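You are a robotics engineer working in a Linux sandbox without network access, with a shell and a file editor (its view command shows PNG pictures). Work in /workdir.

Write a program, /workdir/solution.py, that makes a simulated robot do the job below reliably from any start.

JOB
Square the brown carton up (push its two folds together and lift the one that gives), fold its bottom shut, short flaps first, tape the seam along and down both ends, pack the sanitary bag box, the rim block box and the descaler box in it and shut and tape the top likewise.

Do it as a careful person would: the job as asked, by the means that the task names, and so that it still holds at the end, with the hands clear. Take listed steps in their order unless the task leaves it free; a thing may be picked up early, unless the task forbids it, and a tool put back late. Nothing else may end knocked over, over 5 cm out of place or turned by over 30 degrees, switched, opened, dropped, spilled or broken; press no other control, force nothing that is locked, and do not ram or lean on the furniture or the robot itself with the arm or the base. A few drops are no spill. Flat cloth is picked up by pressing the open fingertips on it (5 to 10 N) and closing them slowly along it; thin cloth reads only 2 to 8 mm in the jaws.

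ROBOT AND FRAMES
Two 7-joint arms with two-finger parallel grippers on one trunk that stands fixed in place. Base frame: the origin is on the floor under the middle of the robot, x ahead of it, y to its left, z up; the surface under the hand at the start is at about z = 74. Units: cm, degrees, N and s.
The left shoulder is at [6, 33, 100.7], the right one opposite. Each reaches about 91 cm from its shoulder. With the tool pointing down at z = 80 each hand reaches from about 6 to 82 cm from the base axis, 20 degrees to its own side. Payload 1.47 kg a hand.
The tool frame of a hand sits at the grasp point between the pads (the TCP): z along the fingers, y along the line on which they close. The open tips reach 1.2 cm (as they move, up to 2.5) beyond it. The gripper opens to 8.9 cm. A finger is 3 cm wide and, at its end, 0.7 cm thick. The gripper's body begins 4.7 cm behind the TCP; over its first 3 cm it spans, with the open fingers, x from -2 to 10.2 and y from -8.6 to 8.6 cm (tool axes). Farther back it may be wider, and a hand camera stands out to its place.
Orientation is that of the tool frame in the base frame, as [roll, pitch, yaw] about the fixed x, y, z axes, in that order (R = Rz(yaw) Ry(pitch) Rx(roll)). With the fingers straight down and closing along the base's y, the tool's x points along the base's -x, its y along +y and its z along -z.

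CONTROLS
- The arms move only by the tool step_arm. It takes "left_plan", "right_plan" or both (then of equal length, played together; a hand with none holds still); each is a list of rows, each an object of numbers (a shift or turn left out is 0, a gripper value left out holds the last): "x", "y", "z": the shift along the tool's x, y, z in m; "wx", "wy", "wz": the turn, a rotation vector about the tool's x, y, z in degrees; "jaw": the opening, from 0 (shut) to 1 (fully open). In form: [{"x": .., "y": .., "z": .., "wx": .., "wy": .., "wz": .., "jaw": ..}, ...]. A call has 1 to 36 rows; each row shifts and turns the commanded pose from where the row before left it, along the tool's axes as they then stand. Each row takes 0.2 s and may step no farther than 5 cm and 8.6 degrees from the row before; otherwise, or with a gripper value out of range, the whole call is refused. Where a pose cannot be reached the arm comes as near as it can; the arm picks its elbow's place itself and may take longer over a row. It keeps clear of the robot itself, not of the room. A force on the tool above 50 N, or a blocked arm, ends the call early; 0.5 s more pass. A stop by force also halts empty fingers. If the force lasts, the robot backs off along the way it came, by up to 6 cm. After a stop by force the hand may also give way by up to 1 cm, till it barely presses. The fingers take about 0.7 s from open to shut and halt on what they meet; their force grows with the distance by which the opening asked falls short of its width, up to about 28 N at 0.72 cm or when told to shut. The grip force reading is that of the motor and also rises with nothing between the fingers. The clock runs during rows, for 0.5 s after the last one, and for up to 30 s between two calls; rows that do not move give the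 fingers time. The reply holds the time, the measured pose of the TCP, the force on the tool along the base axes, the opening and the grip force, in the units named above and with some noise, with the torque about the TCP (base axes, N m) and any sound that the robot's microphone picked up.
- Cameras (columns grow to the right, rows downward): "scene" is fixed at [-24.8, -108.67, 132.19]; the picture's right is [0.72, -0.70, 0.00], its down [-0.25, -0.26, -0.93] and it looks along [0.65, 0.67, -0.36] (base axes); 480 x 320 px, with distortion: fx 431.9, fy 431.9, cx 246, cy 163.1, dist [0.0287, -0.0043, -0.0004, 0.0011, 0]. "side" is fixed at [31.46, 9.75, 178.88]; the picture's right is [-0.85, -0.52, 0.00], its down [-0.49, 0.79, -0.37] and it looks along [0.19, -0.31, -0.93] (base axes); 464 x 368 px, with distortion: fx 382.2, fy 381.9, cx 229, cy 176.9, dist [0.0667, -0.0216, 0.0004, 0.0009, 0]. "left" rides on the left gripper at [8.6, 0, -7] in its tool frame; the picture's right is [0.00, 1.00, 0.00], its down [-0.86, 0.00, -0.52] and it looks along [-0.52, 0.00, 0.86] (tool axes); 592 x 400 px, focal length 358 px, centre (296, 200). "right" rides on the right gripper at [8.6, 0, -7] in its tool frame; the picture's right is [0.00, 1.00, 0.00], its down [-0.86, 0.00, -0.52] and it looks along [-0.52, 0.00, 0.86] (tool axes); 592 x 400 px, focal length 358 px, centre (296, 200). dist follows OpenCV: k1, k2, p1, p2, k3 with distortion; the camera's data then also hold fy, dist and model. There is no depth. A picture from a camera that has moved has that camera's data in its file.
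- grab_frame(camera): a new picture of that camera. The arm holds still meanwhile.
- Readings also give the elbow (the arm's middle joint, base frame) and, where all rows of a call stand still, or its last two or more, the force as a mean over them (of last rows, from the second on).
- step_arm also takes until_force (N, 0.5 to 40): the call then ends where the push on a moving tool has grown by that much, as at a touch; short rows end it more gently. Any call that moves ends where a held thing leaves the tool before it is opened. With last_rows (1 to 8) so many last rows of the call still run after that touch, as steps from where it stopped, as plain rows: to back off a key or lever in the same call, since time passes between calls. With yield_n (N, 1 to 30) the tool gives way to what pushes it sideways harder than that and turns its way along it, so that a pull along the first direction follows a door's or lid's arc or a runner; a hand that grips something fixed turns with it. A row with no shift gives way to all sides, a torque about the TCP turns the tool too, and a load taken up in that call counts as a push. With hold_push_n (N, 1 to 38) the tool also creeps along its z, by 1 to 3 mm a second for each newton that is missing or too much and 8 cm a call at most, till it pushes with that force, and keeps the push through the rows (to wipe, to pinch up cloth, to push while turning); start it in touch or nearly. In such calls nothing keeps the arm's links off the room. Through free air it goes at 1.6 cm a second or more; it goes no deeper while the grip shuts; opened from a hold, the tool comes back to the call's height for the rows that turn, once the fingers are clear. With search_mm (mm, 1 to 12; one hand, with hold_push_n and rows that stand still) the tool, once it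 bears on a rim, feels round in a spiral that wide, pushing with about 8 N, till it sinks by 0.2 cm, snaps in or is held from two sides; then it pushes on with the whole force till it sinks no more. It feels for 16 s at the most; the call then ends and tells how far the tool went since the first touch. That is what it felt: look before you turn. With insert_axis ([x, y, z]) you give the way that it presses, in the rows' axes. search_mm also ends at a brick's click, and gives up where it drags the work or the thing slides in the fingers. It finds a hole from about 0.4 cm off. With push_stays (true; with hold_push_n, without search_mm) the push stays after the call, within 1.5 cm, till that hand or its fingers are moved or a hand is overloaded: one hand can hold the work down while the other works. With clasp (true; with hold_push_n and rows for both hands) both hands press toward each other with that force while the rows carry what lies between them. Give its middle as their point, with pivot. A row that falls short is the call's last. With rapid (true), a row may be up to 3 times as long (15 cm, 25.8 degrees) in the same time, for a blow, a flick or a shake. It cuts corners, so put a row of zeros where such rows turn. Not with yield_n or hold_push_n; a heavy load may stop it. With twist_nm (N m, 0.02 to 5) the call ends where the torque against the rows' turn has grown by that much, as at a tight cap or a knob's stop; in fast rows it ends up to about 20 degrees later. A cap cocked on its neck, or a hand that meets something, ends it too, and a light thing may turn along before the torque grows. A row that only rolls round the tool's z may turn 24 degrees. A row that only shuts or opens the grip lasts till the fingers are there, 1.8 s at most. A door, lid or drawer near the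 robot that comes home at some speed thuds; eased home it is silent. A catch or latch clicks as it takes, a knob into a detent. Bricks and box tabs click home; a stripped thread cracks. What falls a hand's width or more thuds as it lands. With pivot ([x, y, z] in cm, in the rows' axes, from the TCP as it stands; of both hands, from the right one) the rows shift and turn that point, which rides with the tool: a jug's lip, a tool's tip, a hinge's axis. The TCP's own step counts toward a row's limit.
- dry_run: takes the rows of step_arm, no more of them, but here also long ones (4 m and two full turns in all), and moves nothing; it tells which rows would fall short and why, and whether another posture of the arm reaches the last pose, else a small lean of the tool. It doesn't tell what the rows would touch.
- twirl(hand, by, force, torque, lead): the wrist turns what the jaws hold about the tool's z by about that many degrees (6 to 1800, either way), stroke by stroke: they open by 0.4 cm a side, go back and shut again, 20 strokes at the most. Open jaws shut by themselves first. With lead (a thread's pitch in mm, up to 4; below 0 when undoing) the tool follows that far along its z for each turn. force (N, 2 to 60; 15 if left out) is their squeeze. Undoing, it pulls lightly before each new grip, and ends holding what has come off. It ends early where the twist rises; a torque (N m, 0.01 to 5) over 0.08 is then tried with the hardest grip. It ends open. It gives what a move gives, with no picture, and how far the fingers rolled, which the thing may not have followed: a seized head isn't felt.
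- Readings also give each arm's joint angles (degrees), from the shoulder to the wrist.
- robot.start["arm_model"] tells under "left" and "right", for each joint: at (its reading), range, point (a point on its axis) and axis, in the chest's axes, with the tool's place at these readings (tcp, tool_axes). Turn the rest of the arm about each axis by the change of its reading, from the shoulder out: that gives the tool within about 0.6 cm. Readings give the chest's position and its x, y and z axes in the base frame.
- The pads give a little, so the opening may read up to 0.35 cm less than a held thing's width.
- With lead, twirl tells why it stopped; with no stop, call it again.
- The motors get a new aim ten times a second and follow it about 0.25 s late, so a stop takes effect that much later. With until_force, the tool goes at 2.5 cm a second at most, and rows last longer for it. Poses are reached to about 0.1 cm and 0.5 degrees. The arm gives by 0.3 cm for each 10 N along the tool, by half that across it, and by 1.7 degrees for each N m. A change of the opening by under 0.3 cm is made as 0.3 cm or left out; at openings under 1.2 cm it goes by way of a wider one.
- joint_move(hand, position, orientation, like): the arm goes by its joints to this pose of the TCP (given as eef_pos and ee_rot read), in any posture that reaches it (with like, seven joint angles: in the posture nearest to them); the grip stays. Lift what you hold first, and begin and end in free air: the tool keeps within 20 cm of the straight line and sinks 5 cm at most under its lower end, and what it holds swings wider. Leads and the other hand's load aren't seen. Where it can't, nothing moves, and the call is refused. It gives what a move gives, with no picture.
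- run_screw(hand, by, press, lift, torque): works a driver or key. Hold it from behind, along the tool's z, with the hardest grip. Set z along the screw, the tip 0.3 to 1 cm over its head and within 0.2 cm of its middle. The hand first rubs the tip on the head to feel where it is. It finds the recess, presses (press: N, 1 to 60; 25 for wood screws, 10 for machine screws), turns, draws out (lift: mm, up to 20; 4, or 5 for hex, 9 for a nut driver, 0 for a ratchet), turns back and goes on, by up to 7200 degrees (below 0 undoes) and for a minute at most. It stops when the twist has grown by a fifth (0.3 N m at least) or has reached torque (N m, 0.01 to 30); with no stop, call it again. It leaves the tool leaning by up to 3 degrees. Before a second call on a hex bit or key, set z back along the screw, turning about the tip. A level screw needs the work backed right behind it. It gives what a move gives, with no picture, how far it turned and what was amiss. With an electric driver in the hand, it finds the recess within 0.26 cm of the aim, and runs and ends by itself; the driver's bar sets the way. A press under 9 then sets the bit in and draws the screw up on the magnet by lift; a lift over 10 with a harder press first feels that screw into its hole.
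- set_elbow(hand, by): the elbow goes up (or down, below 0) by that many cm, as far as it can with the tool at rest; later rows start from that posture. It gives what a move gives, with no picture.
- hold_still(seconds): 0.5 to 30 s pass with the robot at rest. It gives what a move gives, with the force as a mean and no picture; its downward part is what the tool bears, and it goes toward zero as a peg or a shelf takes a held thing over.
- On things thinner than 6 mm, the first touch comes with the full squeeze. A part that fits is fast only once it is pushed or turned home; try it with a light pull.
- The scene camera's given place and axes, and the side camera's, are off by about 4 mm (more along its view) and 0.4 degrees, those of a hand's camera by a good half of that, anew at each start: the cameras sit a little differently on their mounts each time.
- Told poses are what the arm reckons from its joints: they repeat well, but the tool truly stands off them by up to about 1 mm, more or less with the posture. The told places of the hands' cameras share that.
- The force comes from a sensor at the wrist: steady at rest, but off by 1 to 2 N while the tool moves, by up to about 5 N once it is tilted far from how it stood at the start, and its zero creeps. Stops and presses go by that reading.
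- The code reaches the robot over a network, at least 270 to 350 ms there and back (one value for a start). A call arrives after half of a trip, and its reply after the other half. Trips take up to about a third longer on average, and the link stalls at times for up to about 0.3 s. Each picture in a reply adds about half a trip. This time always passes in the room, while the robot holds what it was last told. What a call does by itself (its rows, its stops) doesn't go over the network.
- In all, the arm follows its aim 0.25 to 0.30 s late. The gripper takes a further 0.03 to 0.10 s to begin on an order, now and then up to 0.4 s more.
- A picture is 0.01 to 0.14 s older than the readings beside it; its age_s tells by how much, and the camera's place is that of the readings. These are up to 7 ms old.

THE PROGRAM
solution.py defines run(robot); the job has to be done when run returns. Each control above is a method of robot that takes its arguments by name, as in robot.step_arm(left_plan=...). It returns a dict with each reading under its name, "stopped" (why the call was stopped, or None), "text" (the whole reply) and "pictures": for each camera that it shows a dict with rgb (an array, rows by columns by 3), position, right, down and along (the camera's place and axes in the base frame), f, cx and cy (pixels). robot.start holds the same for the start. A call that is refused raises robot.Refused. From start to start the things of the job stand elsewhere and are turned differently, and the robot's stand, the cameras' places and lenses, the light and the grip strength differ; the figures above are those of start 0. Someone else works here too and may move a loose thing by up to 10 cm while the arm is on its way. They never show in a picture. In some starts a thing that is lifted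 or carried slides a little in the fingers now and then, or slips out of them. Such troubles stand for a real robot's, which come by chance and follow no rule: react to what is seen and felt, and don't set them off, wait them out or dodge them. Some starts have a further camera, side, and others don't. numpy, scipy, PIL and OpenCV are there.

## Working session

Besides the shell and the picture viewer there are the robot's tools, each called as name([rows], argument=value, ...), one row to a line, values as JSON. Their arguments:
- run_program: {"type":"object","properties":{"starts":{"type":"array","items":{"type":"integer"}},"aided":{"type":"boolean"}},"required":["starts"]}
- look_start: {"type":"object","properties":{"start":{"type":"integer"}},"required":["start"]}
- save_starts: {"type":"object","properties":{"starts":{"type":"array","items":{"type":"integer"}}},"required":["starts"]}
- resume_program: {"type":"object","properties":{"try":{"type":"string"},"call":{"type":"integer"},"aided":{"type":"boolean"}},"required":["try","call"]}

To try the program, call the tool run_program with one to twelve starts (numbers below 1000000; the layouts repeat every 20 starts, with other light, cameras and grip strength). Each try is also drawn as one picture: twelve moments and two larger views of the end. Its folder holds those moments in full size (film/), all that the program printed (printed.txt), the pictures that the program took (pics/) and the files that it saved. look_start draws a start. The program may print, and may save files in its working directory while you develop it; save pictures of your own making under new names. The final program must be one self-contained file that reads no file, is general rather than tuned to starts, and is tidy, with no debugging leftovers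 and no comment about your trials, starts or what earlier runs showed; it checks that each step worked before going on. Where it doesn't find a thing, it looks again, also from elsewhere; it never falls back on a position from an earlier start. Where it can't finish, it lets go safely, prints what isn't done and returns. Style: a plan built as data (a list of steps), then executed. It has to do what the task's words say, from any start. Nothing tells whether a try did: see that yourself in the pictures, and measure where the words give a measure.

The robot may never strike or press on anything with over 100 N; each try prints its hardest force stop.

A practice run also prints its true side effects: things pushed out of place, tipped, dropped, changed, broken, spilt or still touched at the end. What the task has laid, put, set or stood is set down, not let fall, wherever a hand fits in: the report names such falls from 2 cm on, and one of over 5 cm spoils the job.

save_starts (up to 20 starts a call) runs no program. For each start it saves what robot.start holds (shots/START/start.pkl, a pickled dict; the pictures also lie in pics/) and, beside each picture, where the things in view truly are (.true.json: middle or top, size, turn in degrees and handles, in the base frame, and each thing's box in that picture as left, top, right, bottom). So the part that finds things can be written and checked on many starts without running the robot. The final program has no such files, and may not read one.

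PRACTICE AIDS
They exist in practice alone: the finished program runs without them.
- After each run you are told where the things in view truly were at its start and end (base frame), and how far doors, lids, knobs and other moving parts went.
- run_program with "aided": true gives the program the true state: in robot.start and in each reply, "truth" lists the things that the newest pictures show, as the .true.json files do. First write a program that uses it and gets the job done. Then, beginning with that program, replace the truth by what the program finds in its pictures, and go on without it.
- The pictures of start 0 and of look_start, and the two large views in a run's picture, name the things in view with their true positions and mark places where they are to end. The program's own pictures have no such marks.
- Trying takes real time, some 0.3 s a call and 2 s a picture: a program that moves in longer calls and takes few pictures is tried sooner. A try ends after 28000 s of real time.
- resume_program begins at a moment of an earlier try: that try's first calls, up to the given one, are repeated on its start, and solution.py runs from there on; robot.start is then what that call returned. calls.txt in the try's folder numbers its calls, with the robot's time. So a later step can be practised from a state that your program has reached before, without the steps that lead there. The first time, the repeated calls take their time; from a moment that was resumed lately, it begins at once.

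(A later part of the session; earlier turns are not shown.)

```bash
cd /workdir && cat steps.py
```

```text
# ---------------------------------------------------------------- the job

class Job:
    """The robot, and where the things were last seen."""

    def __init__(self, robot):
        self.arms = Arms(robot, robot.start['arm_model'])
        self.eyes = Eyes(robot, self.arms)
        self.box = self.gun = self.gun_place = self.gun_grasp = self.spot = self.taken_at = None
        self.goods = {}

    def see_carton(self, expected=None, hands=HANDS):
        """Looks where and how the carton is."""
        expected = expected or self.box
        stances = ('flat', 'lying', 'standing') + (('upright',) if expected and expected.stance in ('standing', 'upright') else ())
        point, way = (expected.middle, expected.e) if expected else (vec(45, -20, TABLE), heading(270))
        self.box = self.eyes.seek('carton', lambda views: spot_carton(views, expected, stances), point, way, hands)
        self.saw()  #D
        return self.box

    def see_good(self, name):
        point = self.goods[name].middle if name in self.goods else vec(46, 10, TABLE)
        self.goods[name] = self.eyes.seek(name, lambda views: spot_good(views, name), point, heading(270), ['left'], 0)
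        return self.goods[name]

    def see_gun(self):
        point = self.gun.middle if self.gun else vec(48, -50, TABLE)
        self.gun = self.eyes.seek('tape gun', spot_gun, point, heading(270), ['right'], 0)
        return self.gun

    def let_go(self):
        """Sets down what the hands carry, frees them and lifts them clear."""
        arms = self.arms
        arms.wait()
        arms.aim = {h: arms.pose(h) for h in HANDS}
        if self.gun_grasp and arms.opening('right') > 1.2:
            arms.go(step=1.5, right=shifted(arms.aim['right'], 14 * UP))
            put_gun_back(self)
        elif self.taken_at and arms.opening('left') > 2 and arms.reply['left_grasp_force'] > 3:
            high = [(at_height(pose[0], 26), pose[1], None) for pose in (arms.aim['left'], self.taken_at)]
            arms.go(step=3, left=high)
            arms.go(touch=4, left=self.taken_at)
        elif arms.laden and not self.gun_grasp and not self.taken_at:
            arms.go(touch=3, **{h: shifted(arms.aim[h], -5 * UP) for h in arms.laden})
        arms.laden.clear()
        self.gun_grasp = self.taken_at = None
        arms.grip(**{h: np.clip((arms.opening(h) + 0.8) / 8.9, 0.4, 1) for h in HANDS})
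        back = {h: shifted(arms.aim[h], -3 * arms.aim[h][1][:, 2]) for h in HANDS}
        arms.go(step=2, **{h: [pose, shifted(pose, max(0, TABLE + 38 - pose[0][2]) * UP)] for h, pose in back.items()})


def check(condition, trouble):
    if not condition:
        raise Trouble(trouble)


def survey(job):
    """Finds the things, and from views with the hands turned three ways, how the cameras sit."""
    eyes = job.eyes
    places = {'left': vec(46, 10, TABLE), 'right': vec(50, -46, TABLE)}
    outward = {'left': heading(90), 'right': heading(270)}
    turned = eyes.look_from(**{h: camera_pose(places[h] + 48 * UP, -UP, outward[h]) for h in HANDS})
    ahead = eyes.look_from(**{h: camera_pose(places[h] + 56 * UP, -UP, vec(-1, 0, 0)) for h in HANDS})
    job.goods = {name: spot_good([turned[0], ahead[0]], name) or job.see_good(name) for name in GOODS}
    job.gun = spot_gun([turned[1], ahead[1]]) or job.see_gun()
    flat = spot_carton(turned + ahead, None, ['flat']) or job.see_carton()
    marks = {'left': np.mean([good.middle for good in job.goods.values()], 0), 'right': job.gun.point(HUB)}
    near = eyes.look_from(**{h: (at_height(marks[h] + 2 * outward[h], 23), axes(-UP, outward[h]), 1) for h in HANDS})
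    left = eyes.calibrate('left', [turned[0], ahead[0], near[0]], list(job.goods.values()))
    right = eyes.calibrate('right', [turned[1], ahead[1], near[1]], [job.gun])
    job.goods = {name: good.refit(left, 0.5) for name, good in job.goods.items()}
    job.gun, job.box = job.gun.refit(right, 0.5), flat.refit(left + right, 0.5)
    job.saw(left + right, True)  #D


# ---------------------------------------------------------------- squaring up

def room_around(job, x, y, yaw):
    """How far the other things are from the flat carton at that place, and from fingers at its folds."""
    bodies = [body for thing in (*job.goods.values(), job.gun) for part in thing.bodies().values() for body in part]
    points = np.vstack([np.linspace(body, np.roll(body, k, 0), 7).reshape(-1, 3) for body in bodies for k in (2, 4)])
    points = np.vstack([points, job.gun.point(ROLLER + 1.5 * CIRCLE)])
    dx, dy = points[:, 0] - np.asarray(x)[..., None], points[:, 1] - np.asarray(y)[..., None]
    c, s = cos_sin(np.asarray(yaw)[..., None])
    along, across = np.abs(c * dx + s * dy), np.abs(c * dy - s * dx)
    return (np.maximum(along - 20.8, across - 13.6).min(-1), np.maximum(along - 25.0, across - 4.5).min(-1))


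def roomy_place(job):
    """A place close by, within easy reach, at which the hands fit in at both folds."""
    start = vec(*job.box.middle[:2], job.box.yaw % 360)
    grid = np.meshgrid(start[0] + np.arange(-6, 2.1), start[1] + np.arange(-8, 8.1, 0.5), np.arange(258, 279, 5.0))
    places = np.column_stack([values.ravel() for values in grid])
    room = np.min(room_around(job, *places.T), 0)
    on_way = np.min([room_around(job, *(start + k * (places - start)).T)[0] for k in (0.25, 0.5, 0.75)], 0)
    cost = 10 * np.maximum(0, 2 - room) + 30 * np.maximum(0, 0.8 - on_way) + np.abs(places - (44, -20, 268)) @ (0.5, 0.15, 0.1)
    return places[cost.argmin()]


def make_room(job):
    """Slides the flat carton under both hands' fingertips to where there is room at its folds."""
    def hands(x, y, yaw, height):
        return [side_hand(vec(x, y, TABLE + height) + s * 11 * heading(yaw), s * heading(yaw + 30 * s), 0) for s in (-1, 1)]

    if job.box.stance != 'flat':
        return
    arms, start, end = job.arms, (*job.box.middle[:2], job.box.yaw % 360), roomy_place(job)
    print('drag', vec(*start), end, np.round(room_around(job, *end), 1))  #D
    job.spot = at_height(end, 0)
    if np.abs(end - start) @ (1, 1, 0.3) > 1.5:
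        arms.travel(**dict(zip(HANDS, hands(*start, 14))))
        arms.go(**both([hands(*start, 2.5)]))
        arms.go(step=0.5, **both([hands(*start, 0.55)]))
        job.note('pressed')  #D
        arms.go(step=1.0, swing=3, **both([hands(*k, 0.55) for k in between([start, end], 6)]))
        arms.go(step=2.0, **both([hands(*end, 8)]))
    flat = job.see_carton(flat_carton(*end))
    check(flat.stance == 'flat' and np.abs(vec(*flat.middle[:2], flat.yaw % 360) - end) @ (1, 1, 0.3) < 3,
          'the flat carton did not come to its place')


def push_folds(job):
    """Pushes the folds together, lifts the left one, and lets the opened carton down on its front wall."""
    if job.box.stance != 'flat':
        return
    arms, e = job.arms, job.box.e
    apex = at_height(job.box.middle, 0) + (LONG - SHORT) / 2 * e

    def hands(front, right, squeeze, lean, lift=0.0):
        (cf, sf), (cr, sr) = cos_sin(front), cos_sin(right)
        skin = BOARD * max(sf, sr) - squeeze
        return (side_hand(apex - (24 * cf + skin) * e + max(0.2 + lift, 24 * sf - 2.6) * UP, -e, lean),
                side_hand(apex + (17 * cr + skin) * e + max(0.2, 17 * sr - 2.6) * UP, e, lean))

    arms.travel(**dict(zip(HANDS, [shifted(pose, 14 * UP, 0.55) for pose in hands(0, 0, -1, 0)])))
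    arms.go(**both([[shifted(pose, 6 * UP) for pose in hands(0, 0, -1, 0)]]))
    check(not arms.go(touch=8, **both([hands(0, 0, -1, 0)])), 'a hand met something beside a fold')
    arms.go(step=0.5, **both([hands(0, 0, 0.5, 0)]))
    job.note('touch')  #D
    arms.go(step=0.4, **both([hands(0, 0, 0.6, 0, 2), hands(0, 0, 1.6, 0, 2)]))
    job.note('crack')  #D
    opening = [(5, 0, 1.5, 0, 2), (12, 8, 1.3, 0, 2), (22, 22, 0.6, 3, 2), (35, 40, 0.3, 10, 2), (48, 60, 0.2, 16, 2)]
    laying = [opening[-1], (32, 58, 0.2, 14, 0), (16, 54, 0.2, 10, 0), (5, 50, 0, 5, 0), (0, 42, -0.5, 3, 0), (0, 25, -1, 3, 0)]
    arms.go(**both([hands(*k) for k in between(opening, 8)]))
    job.note('open')  #D
    arms.wait(3)
    arms.go(**both([hands(*k) for k in between(laying, 7)]))
    arms.go(**{h: shifted(arms.aim[h], 20 * UP) for h in HANDS})
    box = job.see_carton(Carton('lying', *(apex - 6 * e)[:2], job.box.yaw, 45))
    check(box.stance != 'flat' and box.angle > 25, 'the carton did not open')


def stand_up(job):
    """Takes the lying carton by the upper flap that faces the robot and stands it on its far end."""
    def hand(pitch, point, jaw):
        c, s = cos_sin(40)
        return point, axes(c * turn(e, -pitch) @ -box.near + s * e, e), jaw

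    arms, box, e = job.arms, job.box, job.box.e
    if box.stance != 'lying':
        return
    grasp = hand(12, box.point(0, 1, REACH - 0.6) - 3.5 * e, 0.7)
    arms.travel(left=shifted(grasp, 14 * UP - 7 * grasp[1][:, 2], 0.7))
    arms.go(left=shifted(grasp, -7 * grasp[1][:, 2]))
    arms.go(step=1.5, left=grasp)
    arms.grip(left=0)
    job.note('pinched')  #D
    check(arms.opening('left') > 0.15, 'the fingers missed the flap')
    arms.laden.add('left')
    way = []
    for k in np.linspace(0, 1, 16)[1:]:
        height = np.interp(k, [0, 0.15, 0.5, 0.75, 1], [box.middle[2] - TABLE, 11, 15.5, 16.5, 15.5])
        centre = at_height(box.middle + (job.spot - box.middle) * k, height)
        way.append(hand(12 + 93 * k, centre + turn(e, -90 * k) @ (grasp[0] - box.middle), 0))
    arms.go(step=2.5, swing=5, left=way)
    job.note('turned')  #D
    arms.go(step=0.6, swing=4, left=hand(92, way[-1][0] - 1.7 * UP, 0))
    arms.laden.clear()
    arms.grip(left=0.6)
    arms.go(left=shifted(arms.aim['left'], 6 * UP - 4 * arms.aim['left'][1][:, 2]))
    box = job.see_carton(Carton('standing', *(job.spot + 1.5 * (e + box.near))[:2], box.yaw, box.angle + 10))
    check(box.stance == 'standing', 'the carton does not stand')


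def square_up(job):
    """Holds the standing carton by its short flaps, works its creases past square and sets it down square."""
    def hands(x, y, yaw, angle, height, jaw=None):
        frame = axes(-UP, heading(yaw + angle))
        return [(vec(x, y, TABLE + height) + s * LONG / 2 * heading(yaw), frame, jaw) for s in (-1, 1)]

    arms, box = job.arms, job.box
    start = (*box.middle[:2], box.yaw % 360, box.angle)
    end = (*job.spot[:2], SEAM_YAW)
    past = 135 if box.angle < 90 else 55
    arms.travel(**dict(zip(HANDS, hands(*start, 33, 0.6))))
    arms.go(step=2, **both([hands(*start, 25.4)]))
    arms.grip(left=0, right=0)
    job.note('pinch')  #D
    check(min(map(arms.opening, HANDS)) > 0.15, 'the fingers missed a short flap')
    arms.laden.update(HANDS)
    keys = [(*start, 25.4), (*start, 26.4), (*end[:2], start[2], 90, 26.4), (*end[:2], start[2], past, 26.4)]
    arms.go(swing=5, **both([hands(*k) for k in between(keys, 8)]))
    arms.wait(1)
    job.note('over')  #D
    arms.go(swing=5, **both([hands(*k) for k in between([keys[-1], (*end, 90, 26.4)], 10)]))
    arms.go(step=0.5, **both([hands(*end, 90, 25.35)]))
    arms.laden.clear()
    arms.grip(left=0.5, right=0.5)
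    arms.go(**both([hands(*end, 90, 33)]))
    box = job.see_carton(Carton('standing', *end))
    check(box.stance == 'standing' and abs(box.angle - 90) < 6, 'the carton is not square')


# ---------------------------------------------------------------- shutting and taping

def on_flap(hinge, out, angle, radius):
    """A point on a flap's outer face, when it is folded in by that angle."""
    c, s = cos_sin(angle)
    return hinge + radius * (c * UP - s * out) + 0.2 * (c * out + s * UP)


def fold_hand(hinge, out, angle, lean=15):
    """A shut hand, nearly upright, that holds a flap at that angle."""
    if angle <= 90 - lean:
        return side_hand(on_flap(hinge, out, angle, 7.3), out, lean, jaw=0)
    pose = side_hand(on_flap(hinge, out, angle, 4.3), out, lean, jaw=0)
    return shifted(pose, -3 * pose[1][:, 0], 0)


def seam_hand(box, along, across, height):
    """The left hand, reaching in low from the robot's side to press on the shut flaps."""
    return low_hand(box.rim(along, across, height), box.near, 66)


def fold_short_flaps(job):
    """Folds both short flaps in past level, so that they stay nearly shut."""
    def hands(angle, lift=0.0):
        return [shifted(fold_hand(box.rim(s * LONG / 2, 0, -BOARD), s * box.e, angle), lift * UP, 0) for s in (-1, 1)]

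    arms, box = job.arms, job.box
    arms.travel(**dict(zip(HANDS, hands(-20, 7))))
    arms.go(step=2, **both([hands(a) for a in np.linspace(-20, 122, 21)]))
    job.note('creased')  #D
    arms.wait(6)
    arms.go(step=2, **both([hands(a) for a in np.linspace(122, 66, 9)] + [hands(60, 10)]))
    box = job.see_carton(box.folded(box.flaps[0], 65, box.flaps[2], 65))
    check(min(box.flaps[1::2]) > 35, 'a short flap stands up')


def fold_long_flaps(job):
    """The right hand keeps both short flaps down till the left has turned the near long flap over them.
    Then it folds the far one, and the left hand takes over both at the seam."""
    arms, box = job.arms, job.box
    e, near, near_rest, far_rest = box.e, box.near, box.flaps[0], box.flaps[2]

    def keeper(height, back=0.0):
        return low_hand(box.rim(-5.3 + back, -2.8, height), e, 66)

    def pincher(angle, back=0.0, jaw=None):
        up = turn(e, -angle) @ UP
        frame = axes(e - 0.2 * up, up)
        return box.rim(-11.6, SHORT / 2, 0) + 6.8 * up - back * frame[:, 2], frame, jaw

    def far_hand(angle, lift=0.0):
        return shifted(fold_hand(box.rim(-5, -SHORT / 2, 0), -near, angle), lift * UP, 0)

    def near_hand(angle, lift=0.0):
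        return low_hand(on_flap(box.rim(6, SHORT / 2, 0), near, angle, 7.5) + lift * UP, near, 66)

    arms.travel(left=shifted(pincher(near_rest, 6), 5 * UP, 0.6), right=keeper(14))
    job.q()  #D
    arms.go(step=2, left=[pincher(near_rest, 5), pincher(near_rest)], right=keeper(3.5))
    arms.grip(left=0)
    check(arms.opening('left') > 0.15, 'the fingers missed the near flap')
    arms.go(step=0.8, right=keeper(-1.8))
    job.note('kept')  #D
    arms.go(swing=5, left=[pincher(a) for a in np.linspace(near_rest, 45, 10)])
    job.note('45')  #D
    arms.go(step=1.5, right=[keeper(2, 1), keeper(4, 4), keeper(8, 7), keeper(14, 9)])
    arms.go(swing=5, left=[pincher(a) for a in (50, 55, 60)])
    arms.travel(right=far_hand(far_rest - 20, 8))
    angles = [*np.linspace(far_rest - 20, 45, 10), *np.linspace(50, 90, 6)]
    arms.go(step=1.8, right=[far_hand(a) for a in angles] + [far_hand(90, -0.8)])
    job.note('far 90')  #D
    arms.grip(left=0.3)
    arms.go(step=2, left=[pincher(55, 4), shifted(pincher(50, 7), 8 * UP)])
    arms.travel(left=near_hand(10, 6))
    job.q()  #D
    arms.go(step=1.5, left=[near_hand(a) for a in np.linspace(10, 85, 10)])
    arms.go(step=0.8, left=[seam_hand(box, *k) for k in ((8, 0.2, 0.6), (8, -0.9, 0.6), (8, -0.9, -0.8))])
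    job.note('held')  #D
    arms.go(step=2, right=far_hand(90, 12))
    box = job.see_carton(box.folded(90, 90, 90, 90), ['right'])
    check(min(box.flaps[::2]) > 75, 'a long flap stands up')


def close_in(job, hand, thing, pose_over, spot, lifts):
    """Comes down over a thing by stages and looks at each, in case it has been moved."""
    for _ in range(3):
        for lift in lifts:
            job.arms.travel(**{hand: pose_over(thing, lift)})
            before, thing = thing, spot([job.eyes.look(hand)])
            check(thing, 'a thing is no longer where it was')
            if np.linalg.norm(thing.middle - before.middle) > 1.5 or abs(wrap(thing.yaw - before.yaw, 180)) > 12:
                break
        else:
            return thing
        job.arms.go(**{hand: shifted(job.arms.aim[hand], (lifts[0] - lift) * UP)})
    raise Trouble('a thing does not stay in its place')


def over_gun(gun, grasp, lift, back=0.0, jaw=None):
    place, frame, _ = gun.hand_at(grasp)
    return place + lift * UP - back * frame[:, 2], frame, jaw


def take_gun(job):
    """Takes the tape gun by its handle, and looks how it sits in the hand."""
    arms = job.arms
    gun = job.gun = close_in(job, 'right', job.see_gun(), lambda gun, lift: over_gun(gun, GUN_GRASP, lift, 7, 0.55),
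                             spot_gun, (10,))
    job.saw_thing('red tape gun', gun)  #D
    job.gun_place = job.gun_place or gun
    arms.go(step=2.5, right=over_gun(gun, GUN_GRASP, 1, 7))
    arms.go(step=2, right=gun.hand_at(GUN_GRASP))
    arms.grip(right=0)
    check(1.5 < arms.opening('right') < 2.8, 'the fingers missed the handle')
    job.gun_grasp = GUN_GRASP
    arms.laden.add('right')
    arms.go(step=1.5, right=over_gun(gun, GUN_GRASP, 5))
    arms.go(step=3, right=over_gun(gun, GUN_GRASP, 24))
    arms.go(step=3, swing=5, right=rolling(job, -2, -4, 6, 25))
    grasp = job.eyes.in_hand('right', gun, GUN_GRASP)
    job.inhand(grasp)  #D
    check(grasp, 'the tape gun does not sit right in the hand')
    job.gun_grasp = grasp


def rolling(job, along, across, height, tilt):
    """The hand's pose with the roller there over the carton, and the handle tilted from upright along the seam."""
    side = -job.box.near
    ahead = turn(side, tilt) @ -UP
    frame = np.column_stack([ahead, np.cross(side, ahead), side])
    return job.gun.placed(job.box.rim(along, across, height) - frame @ ROLLER, frame).hand_at(job.gun_grasp)


def tape_seam(job):
    """Rolls the tape up the far end, along the seam and down the near end, and cuts it there."""
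    def roll(*keys, step=0.7):
        arms.go(step=step, swing=4, right=[rolling(job, along, 0, height, tilt) for along, height, tilt in keys])
        job.roller(keys[-1])  #D

    arms, box = job.arms, job.box
    arms.go(step=0.5, left=seam_hand(box, 8, -0.7, -1.1))
    roll((-16, 5, 12), (-15.5, -6.4, 6), step=2.5)
    job.q(); job.f0 = arms.force('right')  #D
    roll((-13.6, -6.4, 6), (-11.8, -6.2, 6))
    roll((-11.8, -3, 8), (-11.9, -0.4, 8))
    roll((-12.9, 0.85, 8), (-12.5, 1.65, 8), (-11.5, 1.65, 8), (-11, 0.9, 8), (-6, 0.85, 8), (-1, 0.85, 8))
    arms.go(step=1.2, left=[seam_hand(box, *k) for k in ((8, -0.5, 1.6), (4, 5.5, 1.6), (4, 5.5, -0.9))])
    roll((5, 0.75, 28), (11.5, 0.65, 45))
    roll((13.2, 0.7, 52), (14.2, 0.4, 58), (14, -0.8, 60), (12.3, -1.1, 60), (12.1, -3.5, 60), (12.1, -6.2, 60))
    roll((12.2, -6.2, 50), (12.5, -6.2, 42), (13.0, -6.2, 37))
    roll((16, -5.5, 40), (16, 4, 42), step=1.5)
    arms.go(step=2, left=seam_hand(box, 4, 9, 7))


def put_gun_back(job):
    arms, gun = job.arms, job.gun_place
    grasp = job.eyes.in_hand('right', gun, job.gun_grasp) or job.gun_grasp
    job.inhand(grasp)  #D
    arms.go(step=3, swing=5, right=over_gun(gun, grasp, 20))
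    arms.go(step=3, right=over_gun(gun, grasp, 3))
    arms.go(step=0.5, right=gun.hand_at(grasp))
    job.note('gun down')  #D
    arms.laden.discard('right')
    job.gun, job.gun_grasp = gun, None
    arms.grip(right=0.5)
    arms.go(step=2, right=[over_gun(gun, grasp, 1, 7), over_gun(gun, grasp, 14, 9)])


def taped(views, points):
    """The share of the points at which a view shows tape."""
    shown = []
    for view in views:
        columns, rows = np.round(view.project(points)).astype(int).T
        tape = view.evidence('tape')
        shown.append(tape[np.clip(rows, 0, tape.shape[0] - 1), np.clip(columns, 0, tape.shape[1] - 1)] > 0)
    return np.any(shown, 0).mean()


def check_seam(job):
    box = job.see_carton(job.box.folded(90, 90, 90, 90))
    views = job.eyes.views
    seam = taped(views, np.array([box.rim(s, t, 0.2) for s in np.arange(-11, 11.1) for t in (-0.8, 0.8)]))
    ends = [taped([view], np.array([box.rim(s * 12.4, t, -z) for t in (-0.8, 0.8) for z in (1, 1.7, 2.4, 3.1)]))
            for s, view in zip((-1, 1), views)]
    print('tape', round(seam, 2), ends)  #D


# ---------------------------------------------------------------- turning over and packing

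def turn_over(job):
    """Clasps the carton by its end walls and rolls it over, rocking on the fingertips as it goes."""
    def hands(x, y, height, yaw, spin, lean, gap):
        e, (c, s) = heading(yaw), cos_sin(lean)
        up = turn(e, spin) @ UP
        poses = []
        for out in (-e, e):
            frame = axes(-c * up - s * out, c * out - s * up)
            touch = vec(x, y, TABLE + height) + (LONG / 2 + BOARD / 2 + gap) * out + (0.5 if lean <= 90 else -2.5) * up
            poses.append((touch - frame @ vec(-1.5 if lean <= 90 else 1.5, 0, tip_length(0.8)), frame, 0.8))
        return poses

    def clearing(spin):
        c, s = cos_sin(spin)
        return max((REACH * c if c > 0 else -(HALF_WALL + 0.3) * c) + (SHORT / 2 + 0.2) * s + 1.5, 6 + 8.7 * s)

    arms, box, squeeze, level = job.arms, job.box, -0.7, 260
    if box.stance == 'upright':
        return
    x, y, start, spot, rest = *box.middle[:2], box.yaw % 360, job.spot[:2], HALF_WALL + 0.3
    arms.travel(**dict(zip(HANDS, hands(x, y, REACH + 12, start, 0, 35, 4))))
    arms.go(step=3, **both([hands(x, y, REACH, start, 0, 35, gap) for gap in (3, 0.8)]))
    arms.go(step=0.4, **both([hands(x, y, REACH, start, 0, 35, squeeze)]))
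    job.note('clasped')  #D
    keys = [(x, y, REACH, start, 0, 35, squeeze), (x, y, REACH + 1.5, start, 0, 35, squeeze),
            (*spot, REACH + 1.5, level, 0, 50, squeeze)]
    arms.go(step=1.5, swing=5, **both([hands(*k) for k in between(keys, 5)]))
    for part in np.split(np.linspace(5, 180, 36), 2):
        arms.go(step=2, swing=6, **both([hands(*spot, clearing(a), level, a, 50 + a * 68 / 180, squeeze) for a in part]))
        job.note('spin'); job.q()  #D
    keys = [(*spot, rest + 1.5, level, 180, 118, squeeze), (*spot, rest + 1.5, SEAM_YAW, 180, 118, squeeze)]
    arms.go(step=2, swing=4, **both([hands(*k) for k in between(keys, 5)]))
    arms.go(step=0.4, **both([hands(*spot, rest - 0.2, SEAM_YAW, 180, 118, gap) for gap in (squeeze, 0.6)]))
    arms.go(step=3, **both([hands(*spot, rest + lift, SEAM_YAW, 180, 118, 3) for lift in (1, 18)]))
    check(job.see_carton(Carton('upright', *spot, SEAM_YAW)).stance == 'upright', 'the carton is not turned over')


def spread_long_flaps(job):
    """Bends the long flaps outward, to make room for the hand."""
    def hands(angle, lift=0.0):
        (c, s), poses = cos_sin(angle), []
        for out in (box.near, -box.near):
            inner = box.rim(0, 0, lift) + SHORT / 2 * out + 6.5 * (c * UP + s * out) + 0.3 * (s * UP - c * out)
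            pose = side_hand(inner, out, 12, jaw=0)
            poses.append(shifted(pose, -3 * pose[1][:, 0], 0))
        return poses

    arms, box = job.arms, job.box
    arms.travel(**dict(zip(HANDS, hands(-12, 8))))
    job.q()  #D
    arms.go(step=1.5, **both([hands(a) for a in np.linspace(-12, 52, 9)]))
    job.note('spread')  #D
    arms.wait(2)
    arms.go(step=2, **both([hands(a) for a in (40, 25, 10)] + [hands(10, 10)]))
    box = job.see_carton(box.folded(-25, 0, -25, 0))
    check(max(box.flaps[::2]) < -14, 'the long flaps are still in the way')


def packing_hand(tip, way, jaw=None):
    """The left hand with its fingertips at tip, leaning so that camera and wrist fit between the long walls."""
    c, s = cos_sin(14)
    frame = axes(s * way - c * UP, way)
    return tip - 2.3 * frame[:, 2], frame, jaw


def pick_up(job, name):
    """Takes a small box by its width."""
    def over(good, lift, jaw=None):
        way = heading(wrap(good.yaw + 30, 180) - 30)
        return packing_hand(at_height(good.middle, max(0.9, good.size[2] - 2.8) + lift), way, jaw)

    arms = job.arms
    good = close_in(job, 'left', job.see_good(name), lambda good, lift: over(good, lift, (good.size[1] + 1.8) / 8.9),
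                    lambda views: spot_good(views, name), (22, 7))
    job.saw_thing(name, good)  #D
    job.goods[name], pose = good, over(good, 0)
    check(not arms.go(touch=5, left=[over(good, 5), pose]), f'the fingers met something at the {name}')
    arms.grip(left=(good.size[1] - 0.45) / 8.9)
    print('  grip', arms.reply['left_grasp_force'], arms.opening('left'))  #D
    check(arms.reply['left_grasp_force'] > 4, f'the fingers missed the {name}')
    job.taken_at = pose
    arms.laden.add('left')
    arms.go(step=3, left=over(good, 23))
    return good.grasp_of(pose)


def pack(job, name):
    """Sets a small box down crosswise in the carton and pushes it to its place."""
    def hand(along, height, across=0.0, jaw=None):
        return packing_hand(at_height(box.rim(along, across, 0), FLOOR + height), -box.near, jaw)

    arms, box, (entry, final) = job.arms, job.box, GOODS[name][2:]
    grasp = pick_up(job, name)
    good = job.goods[name]
    _, width, height = good.size
    depth = max(0.9, height - 2.8)
    arms.travel(left=hand(entry, 23))
    seen = job.eyes.in_hand('left', good, grasp)
    job.inhand(seen, grasp, name)  #D
    check(seen, f'the {name} does not sit right in the hand')
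    slid = (grasp[1].T @ (grasp[0] - seen[0]))[0]
    across = 0.3 + np.clip(slid, -0.8, 0.8)
    arms.go(step=2.5, left=[hand(entry, 21, across), hand(entry, depth + 11, across)])
    arms.go(touch=5, left=hand(entry, depth - 0.1, across))
    job.note('down')  #D
    check(arms.pose('left')[0][2] < hand(entry, depth + 1.6)[0][2], f'the {name} does not go down into the carton')
    arms.laden.clear()
    job.taken_at = None
    arms.grip(left=(width + 0.9) / 8.9)
    arms.go(step=2, left=hand(entry, height + 1.5, 0.3))
    if final != entry:
        sense = np.sign(final)
        beside, end = entry - sense * (width / 2 + 2.2), final - sense * (width / 2 + 0.8)
        arms.go(step=2, left=hand(beside, height + 1.5, 0.3))
        arms.grip(left=0)
        arms.go(touch=5, left=hand(beside, 1.1, 0.3))
        arms.go(step=0.8, left=hand(end, 1.1, 0.3))
        job.note('pushed')  #D
        arms.go(step=2, left=hand(end - sense, 3, 0.3))
    arms.go(step=2.5, left=[shifted(arms.aim['left'], 12 * UP), hand(final / 2, 23, 0.3, 1)])
    good = spot_good([job.eyes.look('left')], name, FLOOR)
    check(good and np.all(np.abs(box.local(good.middle)) < (LONG / 2, SHORT / 2)), f'the {name} is not in the carton')
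    job.saw_thing(name, good); print('  in box', box.local(good.middle), round(wrap(good.yaw - box.yaw - 90, 180)))  #D
    job.goods[name] = good


# ---------------------------------------------------------------- the plan

Step = namedtuple('Step', 'name action arguments back', defaults=((), 0))


def closing(end):
    return [Step(f'fold the short {end} flaps in', fold_short_flaps),
            Step(f'fold the long {end} flaps shut', fold_long_flaps, back=1),
            Step(f'take the tape gun for the {end}', take_gun, back=2),
            Step(f'tape the {end} seam', tape_seam, back=3),
            Step(f'put the tape gun back after the {end}', put_gun_back),
            Step(f'check the {end} seam', check_seam)]


PLAN = [Step('find the things', survey),
        Step('make room at the folds', make_room),
        Step('push the folds together and lift the one that gives', push_folds, back=1),
        Step('stand the carton up', stand_up, back=2),
        Step('square the carton', square_up, back=3),
        *closing('bottom'),
        Step('turn the carton over', turn_over),
        Step('spread the long flaps', spread_long_flaps),
        *[Step(f'pack the {name}', pack, (name,)) for name in GOODS],
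        *closing('top')]
```

```bash
cd /workdir && cat things.py vis.py
```

```text
# ---------------------------------------------------------------- the things

CORNERS = np.array([(x, y, z) for x in (0, 1) for y in (0, 1) for z in (0, 1)], float)
CIRCLE = np.array([heading(a) for a in range(0, 360, 12)])


def block(low, high):
    return vec(*low) + CORNERS * (vec(*high) - vec(*low))


def cylinder(top, radius, depth):
    return np.vstack([top + radius * CIRCLE, top + radius * CIRCLE - depth * UP])


# The tape gun's axes run from its handle to its roller, to its left, and up as it lies.
ROLLER, HUB, GUN_HEIGHT = vec(14.15, -5.05, 0), vec(3.7, 0.7, 2.8), 2.9
HANDLE = block((-15.15, -2.65, -1.45), (-2.35, -0.95, 1.45))
GUN = {'red': [HANDLE, cylinder(HUB, 3.6, 0)], 'gun': [HANDLE, cylinder(HUB, 5.1, 4.8)]}
GUN_GRASP = vec(-5.2, -1.8, 0.3), axes(turn((0, 1, 0), -44) @ -UP, vec(1, 0, 0))
FLAT_SIZE = vec(41.2, 27.2, 1.2)


class Solid:
    """A rigid thing: its shape (convex bodies by colour, in its own axes) at some place."""

    stance = 'flat'

    def __init__(self, shape, middle, frame, size=None):
        self.shape, self.middle, self.frame, self.size = shape, middle, frame, size
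        self.e, self.yaw = frame[:, 0], bearing(frame[:, 0])

    @classmethod
    def box(cls, colour, size, foot, yaw):
        size = vec(*size)
        return cls({colour: [block(-size / 2, size / 2)]}, foot + size[2] / 2 * UP, turn(UP, yaw), size)

    def point(self, local):
        return self.middle + local @ self.frame.T

    def bodies(self):
        return {colour: [self.point(body) for body in bodies] for colour, bodies in self.shape.items()}

    def placed(self, middle, frame):
        return Solid(self.shape, middle, frame, self.size)

    def hand_at(self, grasp, jaw=None):
        """The hand's pose for a grasp that is given in the thing's own axes."""
        return self.point(grasp[0]), self.frame @ grasp[1], jaw

    def grasp_of(self, pose):
        return (pose[0] - self.middle) @ self.frame, self.frame.T @ pose[1]

    def refit(self, views, loose=1.0):
        """The thing as the views show it, slid and turned on its foot."""
        return fit(views, lambda x, y, a: self.placed(self.middle + vec(x, y, 0), turn(UP, a) @ self.frame),
                   (0, 0, 0), loose * vec(1.5, 1.5, 8))


def flat_carton(x, y, yaw):
    """The carton while it lies flat; e runs from its left fold to its right one."""
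    return Solid.box('brown', FLAT_SIZE, vec(x, y, TABLE), yaw)


class Carton:
    """The opened carton, 'lying' on its front wall, 'standing' on its open top flaps or 'upright' on its shut
    bottom. e runs along the front wall, angle is that between it and the left wall, and flaps tells how far
    the near, right, far and left flap of the upper end are folded in."""

    def __init__(self, stance, x, y, yaw, angle=90.0, flaps=(0, 0, 0, 0)):
        self.stance, self.yaw, self.angle, self.flaps = stance, yaw, angle, vec(*flaps)
        c, s = cos_sin(angle)
        height = {'lying': (BOARD + SHORT * s) / 2, 'standing': REACH, 'upright': HALF_WALL + BOARD / 2}[stance]
        self.middle, self.e, self.near = vec(x, y, TABLE + height), heading(yaw), heading(yaw - 90)
        self.n, self.up = (UP, self.near) if stance == 'lying' else (-self.near, UP)
        self.side = c * self.e + s * self.n

    def point(self, along, across, height=0.0):
        """along and across run from -1 to 1 between the walls; height is toward the upper end, in cm."""
        return self.middle + along * LONG / 2 * self.e + across * SHORT / 2 * self.side + height * self.up

    def rim(self, along, across, height):
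        """A point over the upper end of the walls, in cm along e and toward the robot."""
        return self.middle + along * self.e + across * self.near + (HALF_WALL + height) * UP

    def local(self, points):
        """Points in cm along e and toward the robot, from the carton's middle."""
        return (points - self.middle) @ np.array([self.e, self.near]).T

    def bodies(self):
        corners = np.array([self.point(1.014 * a, 1.02 * b) for a, b in ((-1, -1), (1, -1), (1, 1), (-1, 1), (-1, -1))])
        c, s = cos_sin(self.angle)
        slant = s * self.e - c * self.n
        foot = -(HALF_WALL + BOARD / 2 if self.stance == 'upright' else REACH) * self.up
        bodies = [corners + foot] if self.stance == 'upright' else []
        for i, out in enumerate((-self.n, slant, self.n, -slant)):
            c, s = cos_sin(self.flaps[i])
            hinge = corners[i:i + 2] + (HALF_WALL - BOARD * (i % 2)) * self.up
            edge = 0.985 * hinge + 0.015 * hinge[::-1] + FLAP * (c * self.up - s * out)
            bodies += [np.vstack([hinge, corners[i:i + 2] + foot]), np.vstack([hinge, edge])]
        return {'brown': bodies}

    def folded(self, *flaps):
        return Carton(self.stance, *self.middle[:2], self.yaw, self.angle, flaps)

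    def refit(self, views, loose=1.0):
        """The carton as the views show it."""
        spread = loose * vec(1.5, 1.5, 4, 8, *[3 if self.stance == 'lying' else 8] * 4)
        return fit(views, lambda x, y, yaw, angle, *flaps: Carton(self.stance, x, y, yaw, angle, flaps),
                   (*self.middle[:2], self.yaw, self.angle, *self.flaps), spread)


# ---------------------------------------------------------------- seeing

# Each colour's range of hue, and the tint from which on it counts where it is pale and where it is deep.
COLOURS = {'brown': (25, 73, 0.14, 0.18), 'tape': (45, 73, 0.52, 0.52), 'red': (-8, 30, 0.2, 0.5),
           'gun': (-8, 73, 0.42, 0.45), 'pink': (-70, -8, 0.11, 0.4), 'green': (120, 200, 0.12, 0.4),
           'blue': (200, 262, 0.2, 0.4)}

# The fingers, the gripper with its camera, and the wrist, in the tool's axes.
HAND_SHAPE = [block((-2, -5, -4), (2, 5, 2.6)), block((-6, -8, -12), (11.5, 8, -3)), block((-6, -6, -30), (6, 6, -12))]


def table_grey(rgb):
    """The colour that a camera gives to the grey table."""
    pixels = rgb.reshape(-1, 3) + 1.0
    high, low = pixels.max(1), pixels.min(1)
    grey = pixels[(low > 0.7 * high) & (low > 70) & (high < 250)]
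    return np.median(grey / grey.mean(1, keepdims=True), 0)


class View:
    """A hand camera's picture, with each pixel's hue and tint against the table's grey."""

    def __init__(self, picture, grey):
        self.place, self.focus = vec(*picture['position']), picture['f']
        self.frame = np.array([picture['right'], picture['down'], picture['along']], float)
        self.centre = vec(picture['cx'] - 0.5, picture['cy'] - 0.5)
        red, green, blue = cv2.split(cv2.GaussianBlur(picture['rgb'] / grey, (0, 0), 0.8) + 3)
        warm, yellow = np.log(red / green), np.log(green / blue)
        self.hue, self.tint = wrap(np.degrees(np.arctan2(yellow, warm)) - 100) + 100, np.hypot(warm, yellow)
        self.known = (np.maximum(np.maximum(red, green), blue) > 45).astype(np.uint8)
        self.maps = {}
        self.rgb = picture['rgb']  #D

    def remounted(self, error):
        """The view from a camera that sits off by error: cm along and degrees about its axes."""
        view = copy.copy(self)
        view.place = self.place + error[:3] @ self.frame
        view.frame = cv2.Rodrigues(np.radians(error[3:]))[0] @ self.frame
        return view

    def project(self, points):
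        local = (points - self.place) @ self.frame.T
        return self.centre + self.focus * local[..., :2] / np.maximum(local[..., 2:], 1.0)

    def ground(self, pixels, height):
        """Where the rays through the pixels meet the level of that height over the table."""
        rays = np.c_[(pixels - self.centre) / self.focus, np.ones(len(pixels))] @ self.frame
        return self.place + rays * (TABLE + height - self.place[2]) / rays[:, 2:]

    def holds(self, point, margin):
        column, row = self.project(point)
        return margin < column < self.known.shape[1] - margin and margin < row < self.known.shape[0] - margin

    def outline(self, bodies):
        """The pixels that convex bodies, each given by its corners, cover."""
        mask = np.zeros_like(self.known)
        for corners in bodies:
            cv2.fillConvexPoly(mask, cv2.convexHull((self.project(corners) * 16).astype(np.int32)), 1, shift=4)
        return mask

    def hide(self, bodies):
        ahead = [body for body in bodies if ((body - self.place) @ self.frame[2]).max() > 1]
        self.known[self.outline(ahead) > 0] = 0

    def evidence(self, colour):
        """From 1 where a pixel has the colour to -1 where it has not; 0 where it tells nothing."""
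        if colour not in self.maps:
            first, last, pale, deep = COLOURS[colour]
            tint = self.tint * ((self.hue > first) & (self.hue < last))
            edge = np.clip(0.5 * cv2.dilate(tint, np.ones((7, 7))), pale, deep)
            self.maps[colour] = (np.clip(2 * (tint / edge - 1), -1, 1) * self.known).astype(np.float32)
        return self.maps[colour]

    def patch(self, colour, height):
        """The colour's largest patch, as points at that height over the table."""
        mask = cv2.morphologyEx((self.evidence(colour) > 0).astype(np.uint8), cv2.MORPH_CLOSE, np.ones((5, 5)))
        count, labels, stats, _ = cv2.connectedComponentsWithStats(cv2.erode(mask, np.ones((3, 3))))
        if count < 2 or stats[1:, 4].max() < 150:
            return np.zeros((0, 3))
        return self.ground(np.argwhere(labels == 1 + stats[1:, 4].argmax())[:, ::-1], height)


def support(views, thing):
    """How much the views speak for the thing being as it is given."""
    return sum(cv2.sumElems(cv2.copyTo(view.evidence(colour), view.outline(bodies)))[0]
               for colour, bodies in thing.bodies().items() for view in views)


def agreement(views, thing):
    """The share of the thing's outline that is filled with its colour, less what spills out around it."""
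    area = miss = 0
    for colour, bodies in thing.bodies().items():
        for view in views:
            inside, evidence = view.outline(bodies), view.evidence(colour)
            around = cv2.dilate(inside, np.ones((21, 21))) > inside
            filled = cv2.morphologyEx(evidence, cv2.MORPH_CLOSE, np.ones((9, 9)))
            area += np.count_nonzero(inside & view.known)
            miss += np.count_nonzero(filled[inside > 0] < 0) + np.count_nonzero(evidence[around] > 0)
    return 1 - miss / area if area > 300 else 0.0


def fit(views, make, guess, spread):
    """The thing make(*values) that the views support best, sought around a guess."""
    guess, spread = vec(*guess), vec(*spread)
    random, mean, scatter = np.random.default_rng(0), np.zeros(len(guess)), np.eye(len(guess))
    for _ in range(12 + 5 * len(guess)):
        tries = random.multivariate_normal(mean, scatter, 32)
        scores = [support(views, make(*guess + spread * t)) - 10 * t @ t for t in tries]
        best = tries[np.argsort(scores)[-8:]]
        scatter = 0.6 * scatter + 0.4 * (best - mean).T @ (best - mean) / len(best)
        mean = best.mean(0)
    thing = make(*guess + spread * mean)
    thing.agreement = agreement(views, thing)
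    return thing


def best_of(things):
    return max(things, key=lambda thing: thing.agreement, default=None)


def largest_patch(views, colour, height):
    """The middle and the long axis's heading of the colour's largest patch, or None."""
    points = max((view.patch(colour, height) for view in views), key=len)
    if not len(points):
        return None
    middle = points.mean(0)
    return middle, bearing(np.linalg.eigh(np.cov((points - middle)[:, :2].T))[1][:, 1])


def spot_good(views, name, floor=0.0):
    """One of the goods, on whichever of its long faces it lies, or None."""
    colour, (length, width, height) = GOODS[name][:2]
    patch = largest_patch(views, colour, floor + height / 2)
    if not patch:
        return None
    wide, tall = (Solid.box(colour, size, at_height(patch[0], floor), patch[1]).refit(views, 1.5)
                  for size in ((length, width, height), (length, height, width)))
    good = tall if tall.agreement > wide.agreement + 0.04 else wide
    return good if good.agreement > 0.6 else None


def spot_gun(views):
    """The tape gun as it lies on the table, or None."""
    patch = largest_patch(views, 'red', 2 * GUN_HEIGHT)
    if not patch:
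        return None
    guns = []
    for yaw in (0, 45, -45, 90, -90):
        for part in (HUB, HANDLE.mean(0)):
            frame = turn(UP, yaw)
            guns.append(Solid(GUN, at_height(patch[0] - frame @ part, GUN_HEIGHT), frame).refit(views, 1.5))
            if guns[-1].agreement > 0.85:
                return guns[-1]
    gun = best_of(guns)
    return gun if gun.agreement > 0.7 else None


def spot_carton(views, expected, stances):
    """The carton as it is expected, else wherever it is in one of the stances; or None."""
    found = [expected.refit(views)] if expected else []
    patch = largest_patch(views, 'brown', 4)
    if patch and not (found and found[0].agreement > 0.9):
        x, y = patch[0][:2]
        flaps = getattr(expected, 'flaps', (0, 0, 0, 0))
        for stance in stances:
            for yaw in (240, 270, 300):
                guess = (flat_carton(x, y, yaw) if stance == 'flat' else
                         Carton(stance, x, y, yaw, 50) if stance == 'lying' else Carton(stance, x, y, yaw, 80, flaps))
                found.append(guess.refit(views, 2.5).refit(views))
    carton = best_of(found)
    return carton if carton and carton.agreement > 0.8 else None


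class Eyes:
    """The two hand cameras."""

    def __init__(self, robot, arms):
        self.robot, self.arms = robot, arms
        self.grey, self.error, self.views = {}, {h: np.zeros(6) for h in HANDS}, []

    def look(self, hand):
        picture = self.robot.grab_frame(camera=hand)['pictures'][hand]
        if hand not in self.grey:
            self.grey[hand] = table_grey(picture['rgb'])
        view = View(picture, self.grey[hand]).remounted(self.error[hand])
        other = HANDS[hand == 'left']
        place, frame, _ = self.arms.pose(other)
        parts = [place + part @ frame.T for part in HAND_SHAPE]
        elbow = vec(*self.arms.reply[other + '_elbow']) + block((-6, -6, -6), (6, 6, 6))
        view.hide(parts + [np.vstack([parts[-1][::2], elbow])])
        return view

    def look_from(self, **poses):
        for h, pose in poses.items():
            self.arms.swing(h, pose)
        if min(map(self.arms.opening, poses)) < 8:
            self.arms.grip(**{h: 1 for h in poses})
        return [self.look(h) for h in poses]

    def seek(self, name, spot, point, way, hands=HANDS, aside=30):
        """What spot finds in views from high up on either side of a point, and from elsewhere if need be."""
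        for ahead, wider, height in ((0, 0, 53), (-7, -10, 60), (5, 9, 50)):
            poses = {}
            for h in hands:
                x, y, _ = point + (aside + wider) * (way if h == 'right' else -way)
                y = np.clip(y, -12, 32) if h == 'left' else np.clip(y, -62, -27)
                place = vec(np.clip(x + ahead, 28, 60), y, TABLE + height)
                poses[h] = camera_pose(place, at_height(point, 9) - place, vec(-1, 0, 0))
            self.views = self.look_from(**poses)
            thing = spot(self.views)
            if thing:
                return thing
        raise Trouble(f'the {name} is not to be seen')

    def calibrate(self, hand, views, things):
        """Finds how the camera sits off from how the same things appear in views with the hand turned."""
        marks = [HUB if thing.shape is GUN else thing.size * UP / 2 for thing in things]
        sightings = []
        for view in views:
            for i, thing in enumerate(things):
                seen = thing.refit([view], 0.5)
                if seen.agreement > 0.75 and view.holds(seen.point(marks[i]), 35):
                    sightings.append((view, i, view.project(seen.point(marks[i]))))

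        def misses(values):
            points = [t.point(m) + vec(*d, 0) for t, m, d in zip(things, marks, values[6:].reshape(-1, 2))]
            pixels = [(view.remounted(values[:6]).project(points[i]) - pixel) / 0.7 for view, i, pixel in sightings]
            return np.concatenate([values[:6] / 0.25, values[6:] / 10, *pixels])

        error = least_squares(misses, np.zeros(6 + 2 * len(things)), loss='soft_l1').x[:6]
        print('cal', hand, len(sightings), error.round(2), np.abs(misses(least_squares(misses, np.zeros(6 + 2 * len(things)), loss='soft_l1').x)[6:]).max().round(1))  #D
        if np.abs(error).max() < 1:
            self.error[hand] = self.error[hand] + error
            return [view.remounted(error) for view in views]
        return views

    def in_hand(self, hand, thing, grasp):
        """How a thing, taken with that grasp, sits in the fingers now; None if it is not there."""
        view = self.look(hand)
        pose = place, tool, _ = self.arms.pose(hand)
        frame = tool @ grasp[1].T

        def make(x, y, z, pitch):
            swung = turn(tool[:, 1], pitch) @ frame
            return thing.placed(place + tool @ vec(x, y, z) - swung @ grasp[0], swung)

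        held = fit([view], make, (0, 0, 0, 0), (0.7, 0.15, 0.7, 4))
        self.held = held  #D
        return held.grasp_of(pose) if held.agreement > 0.7 else None
```

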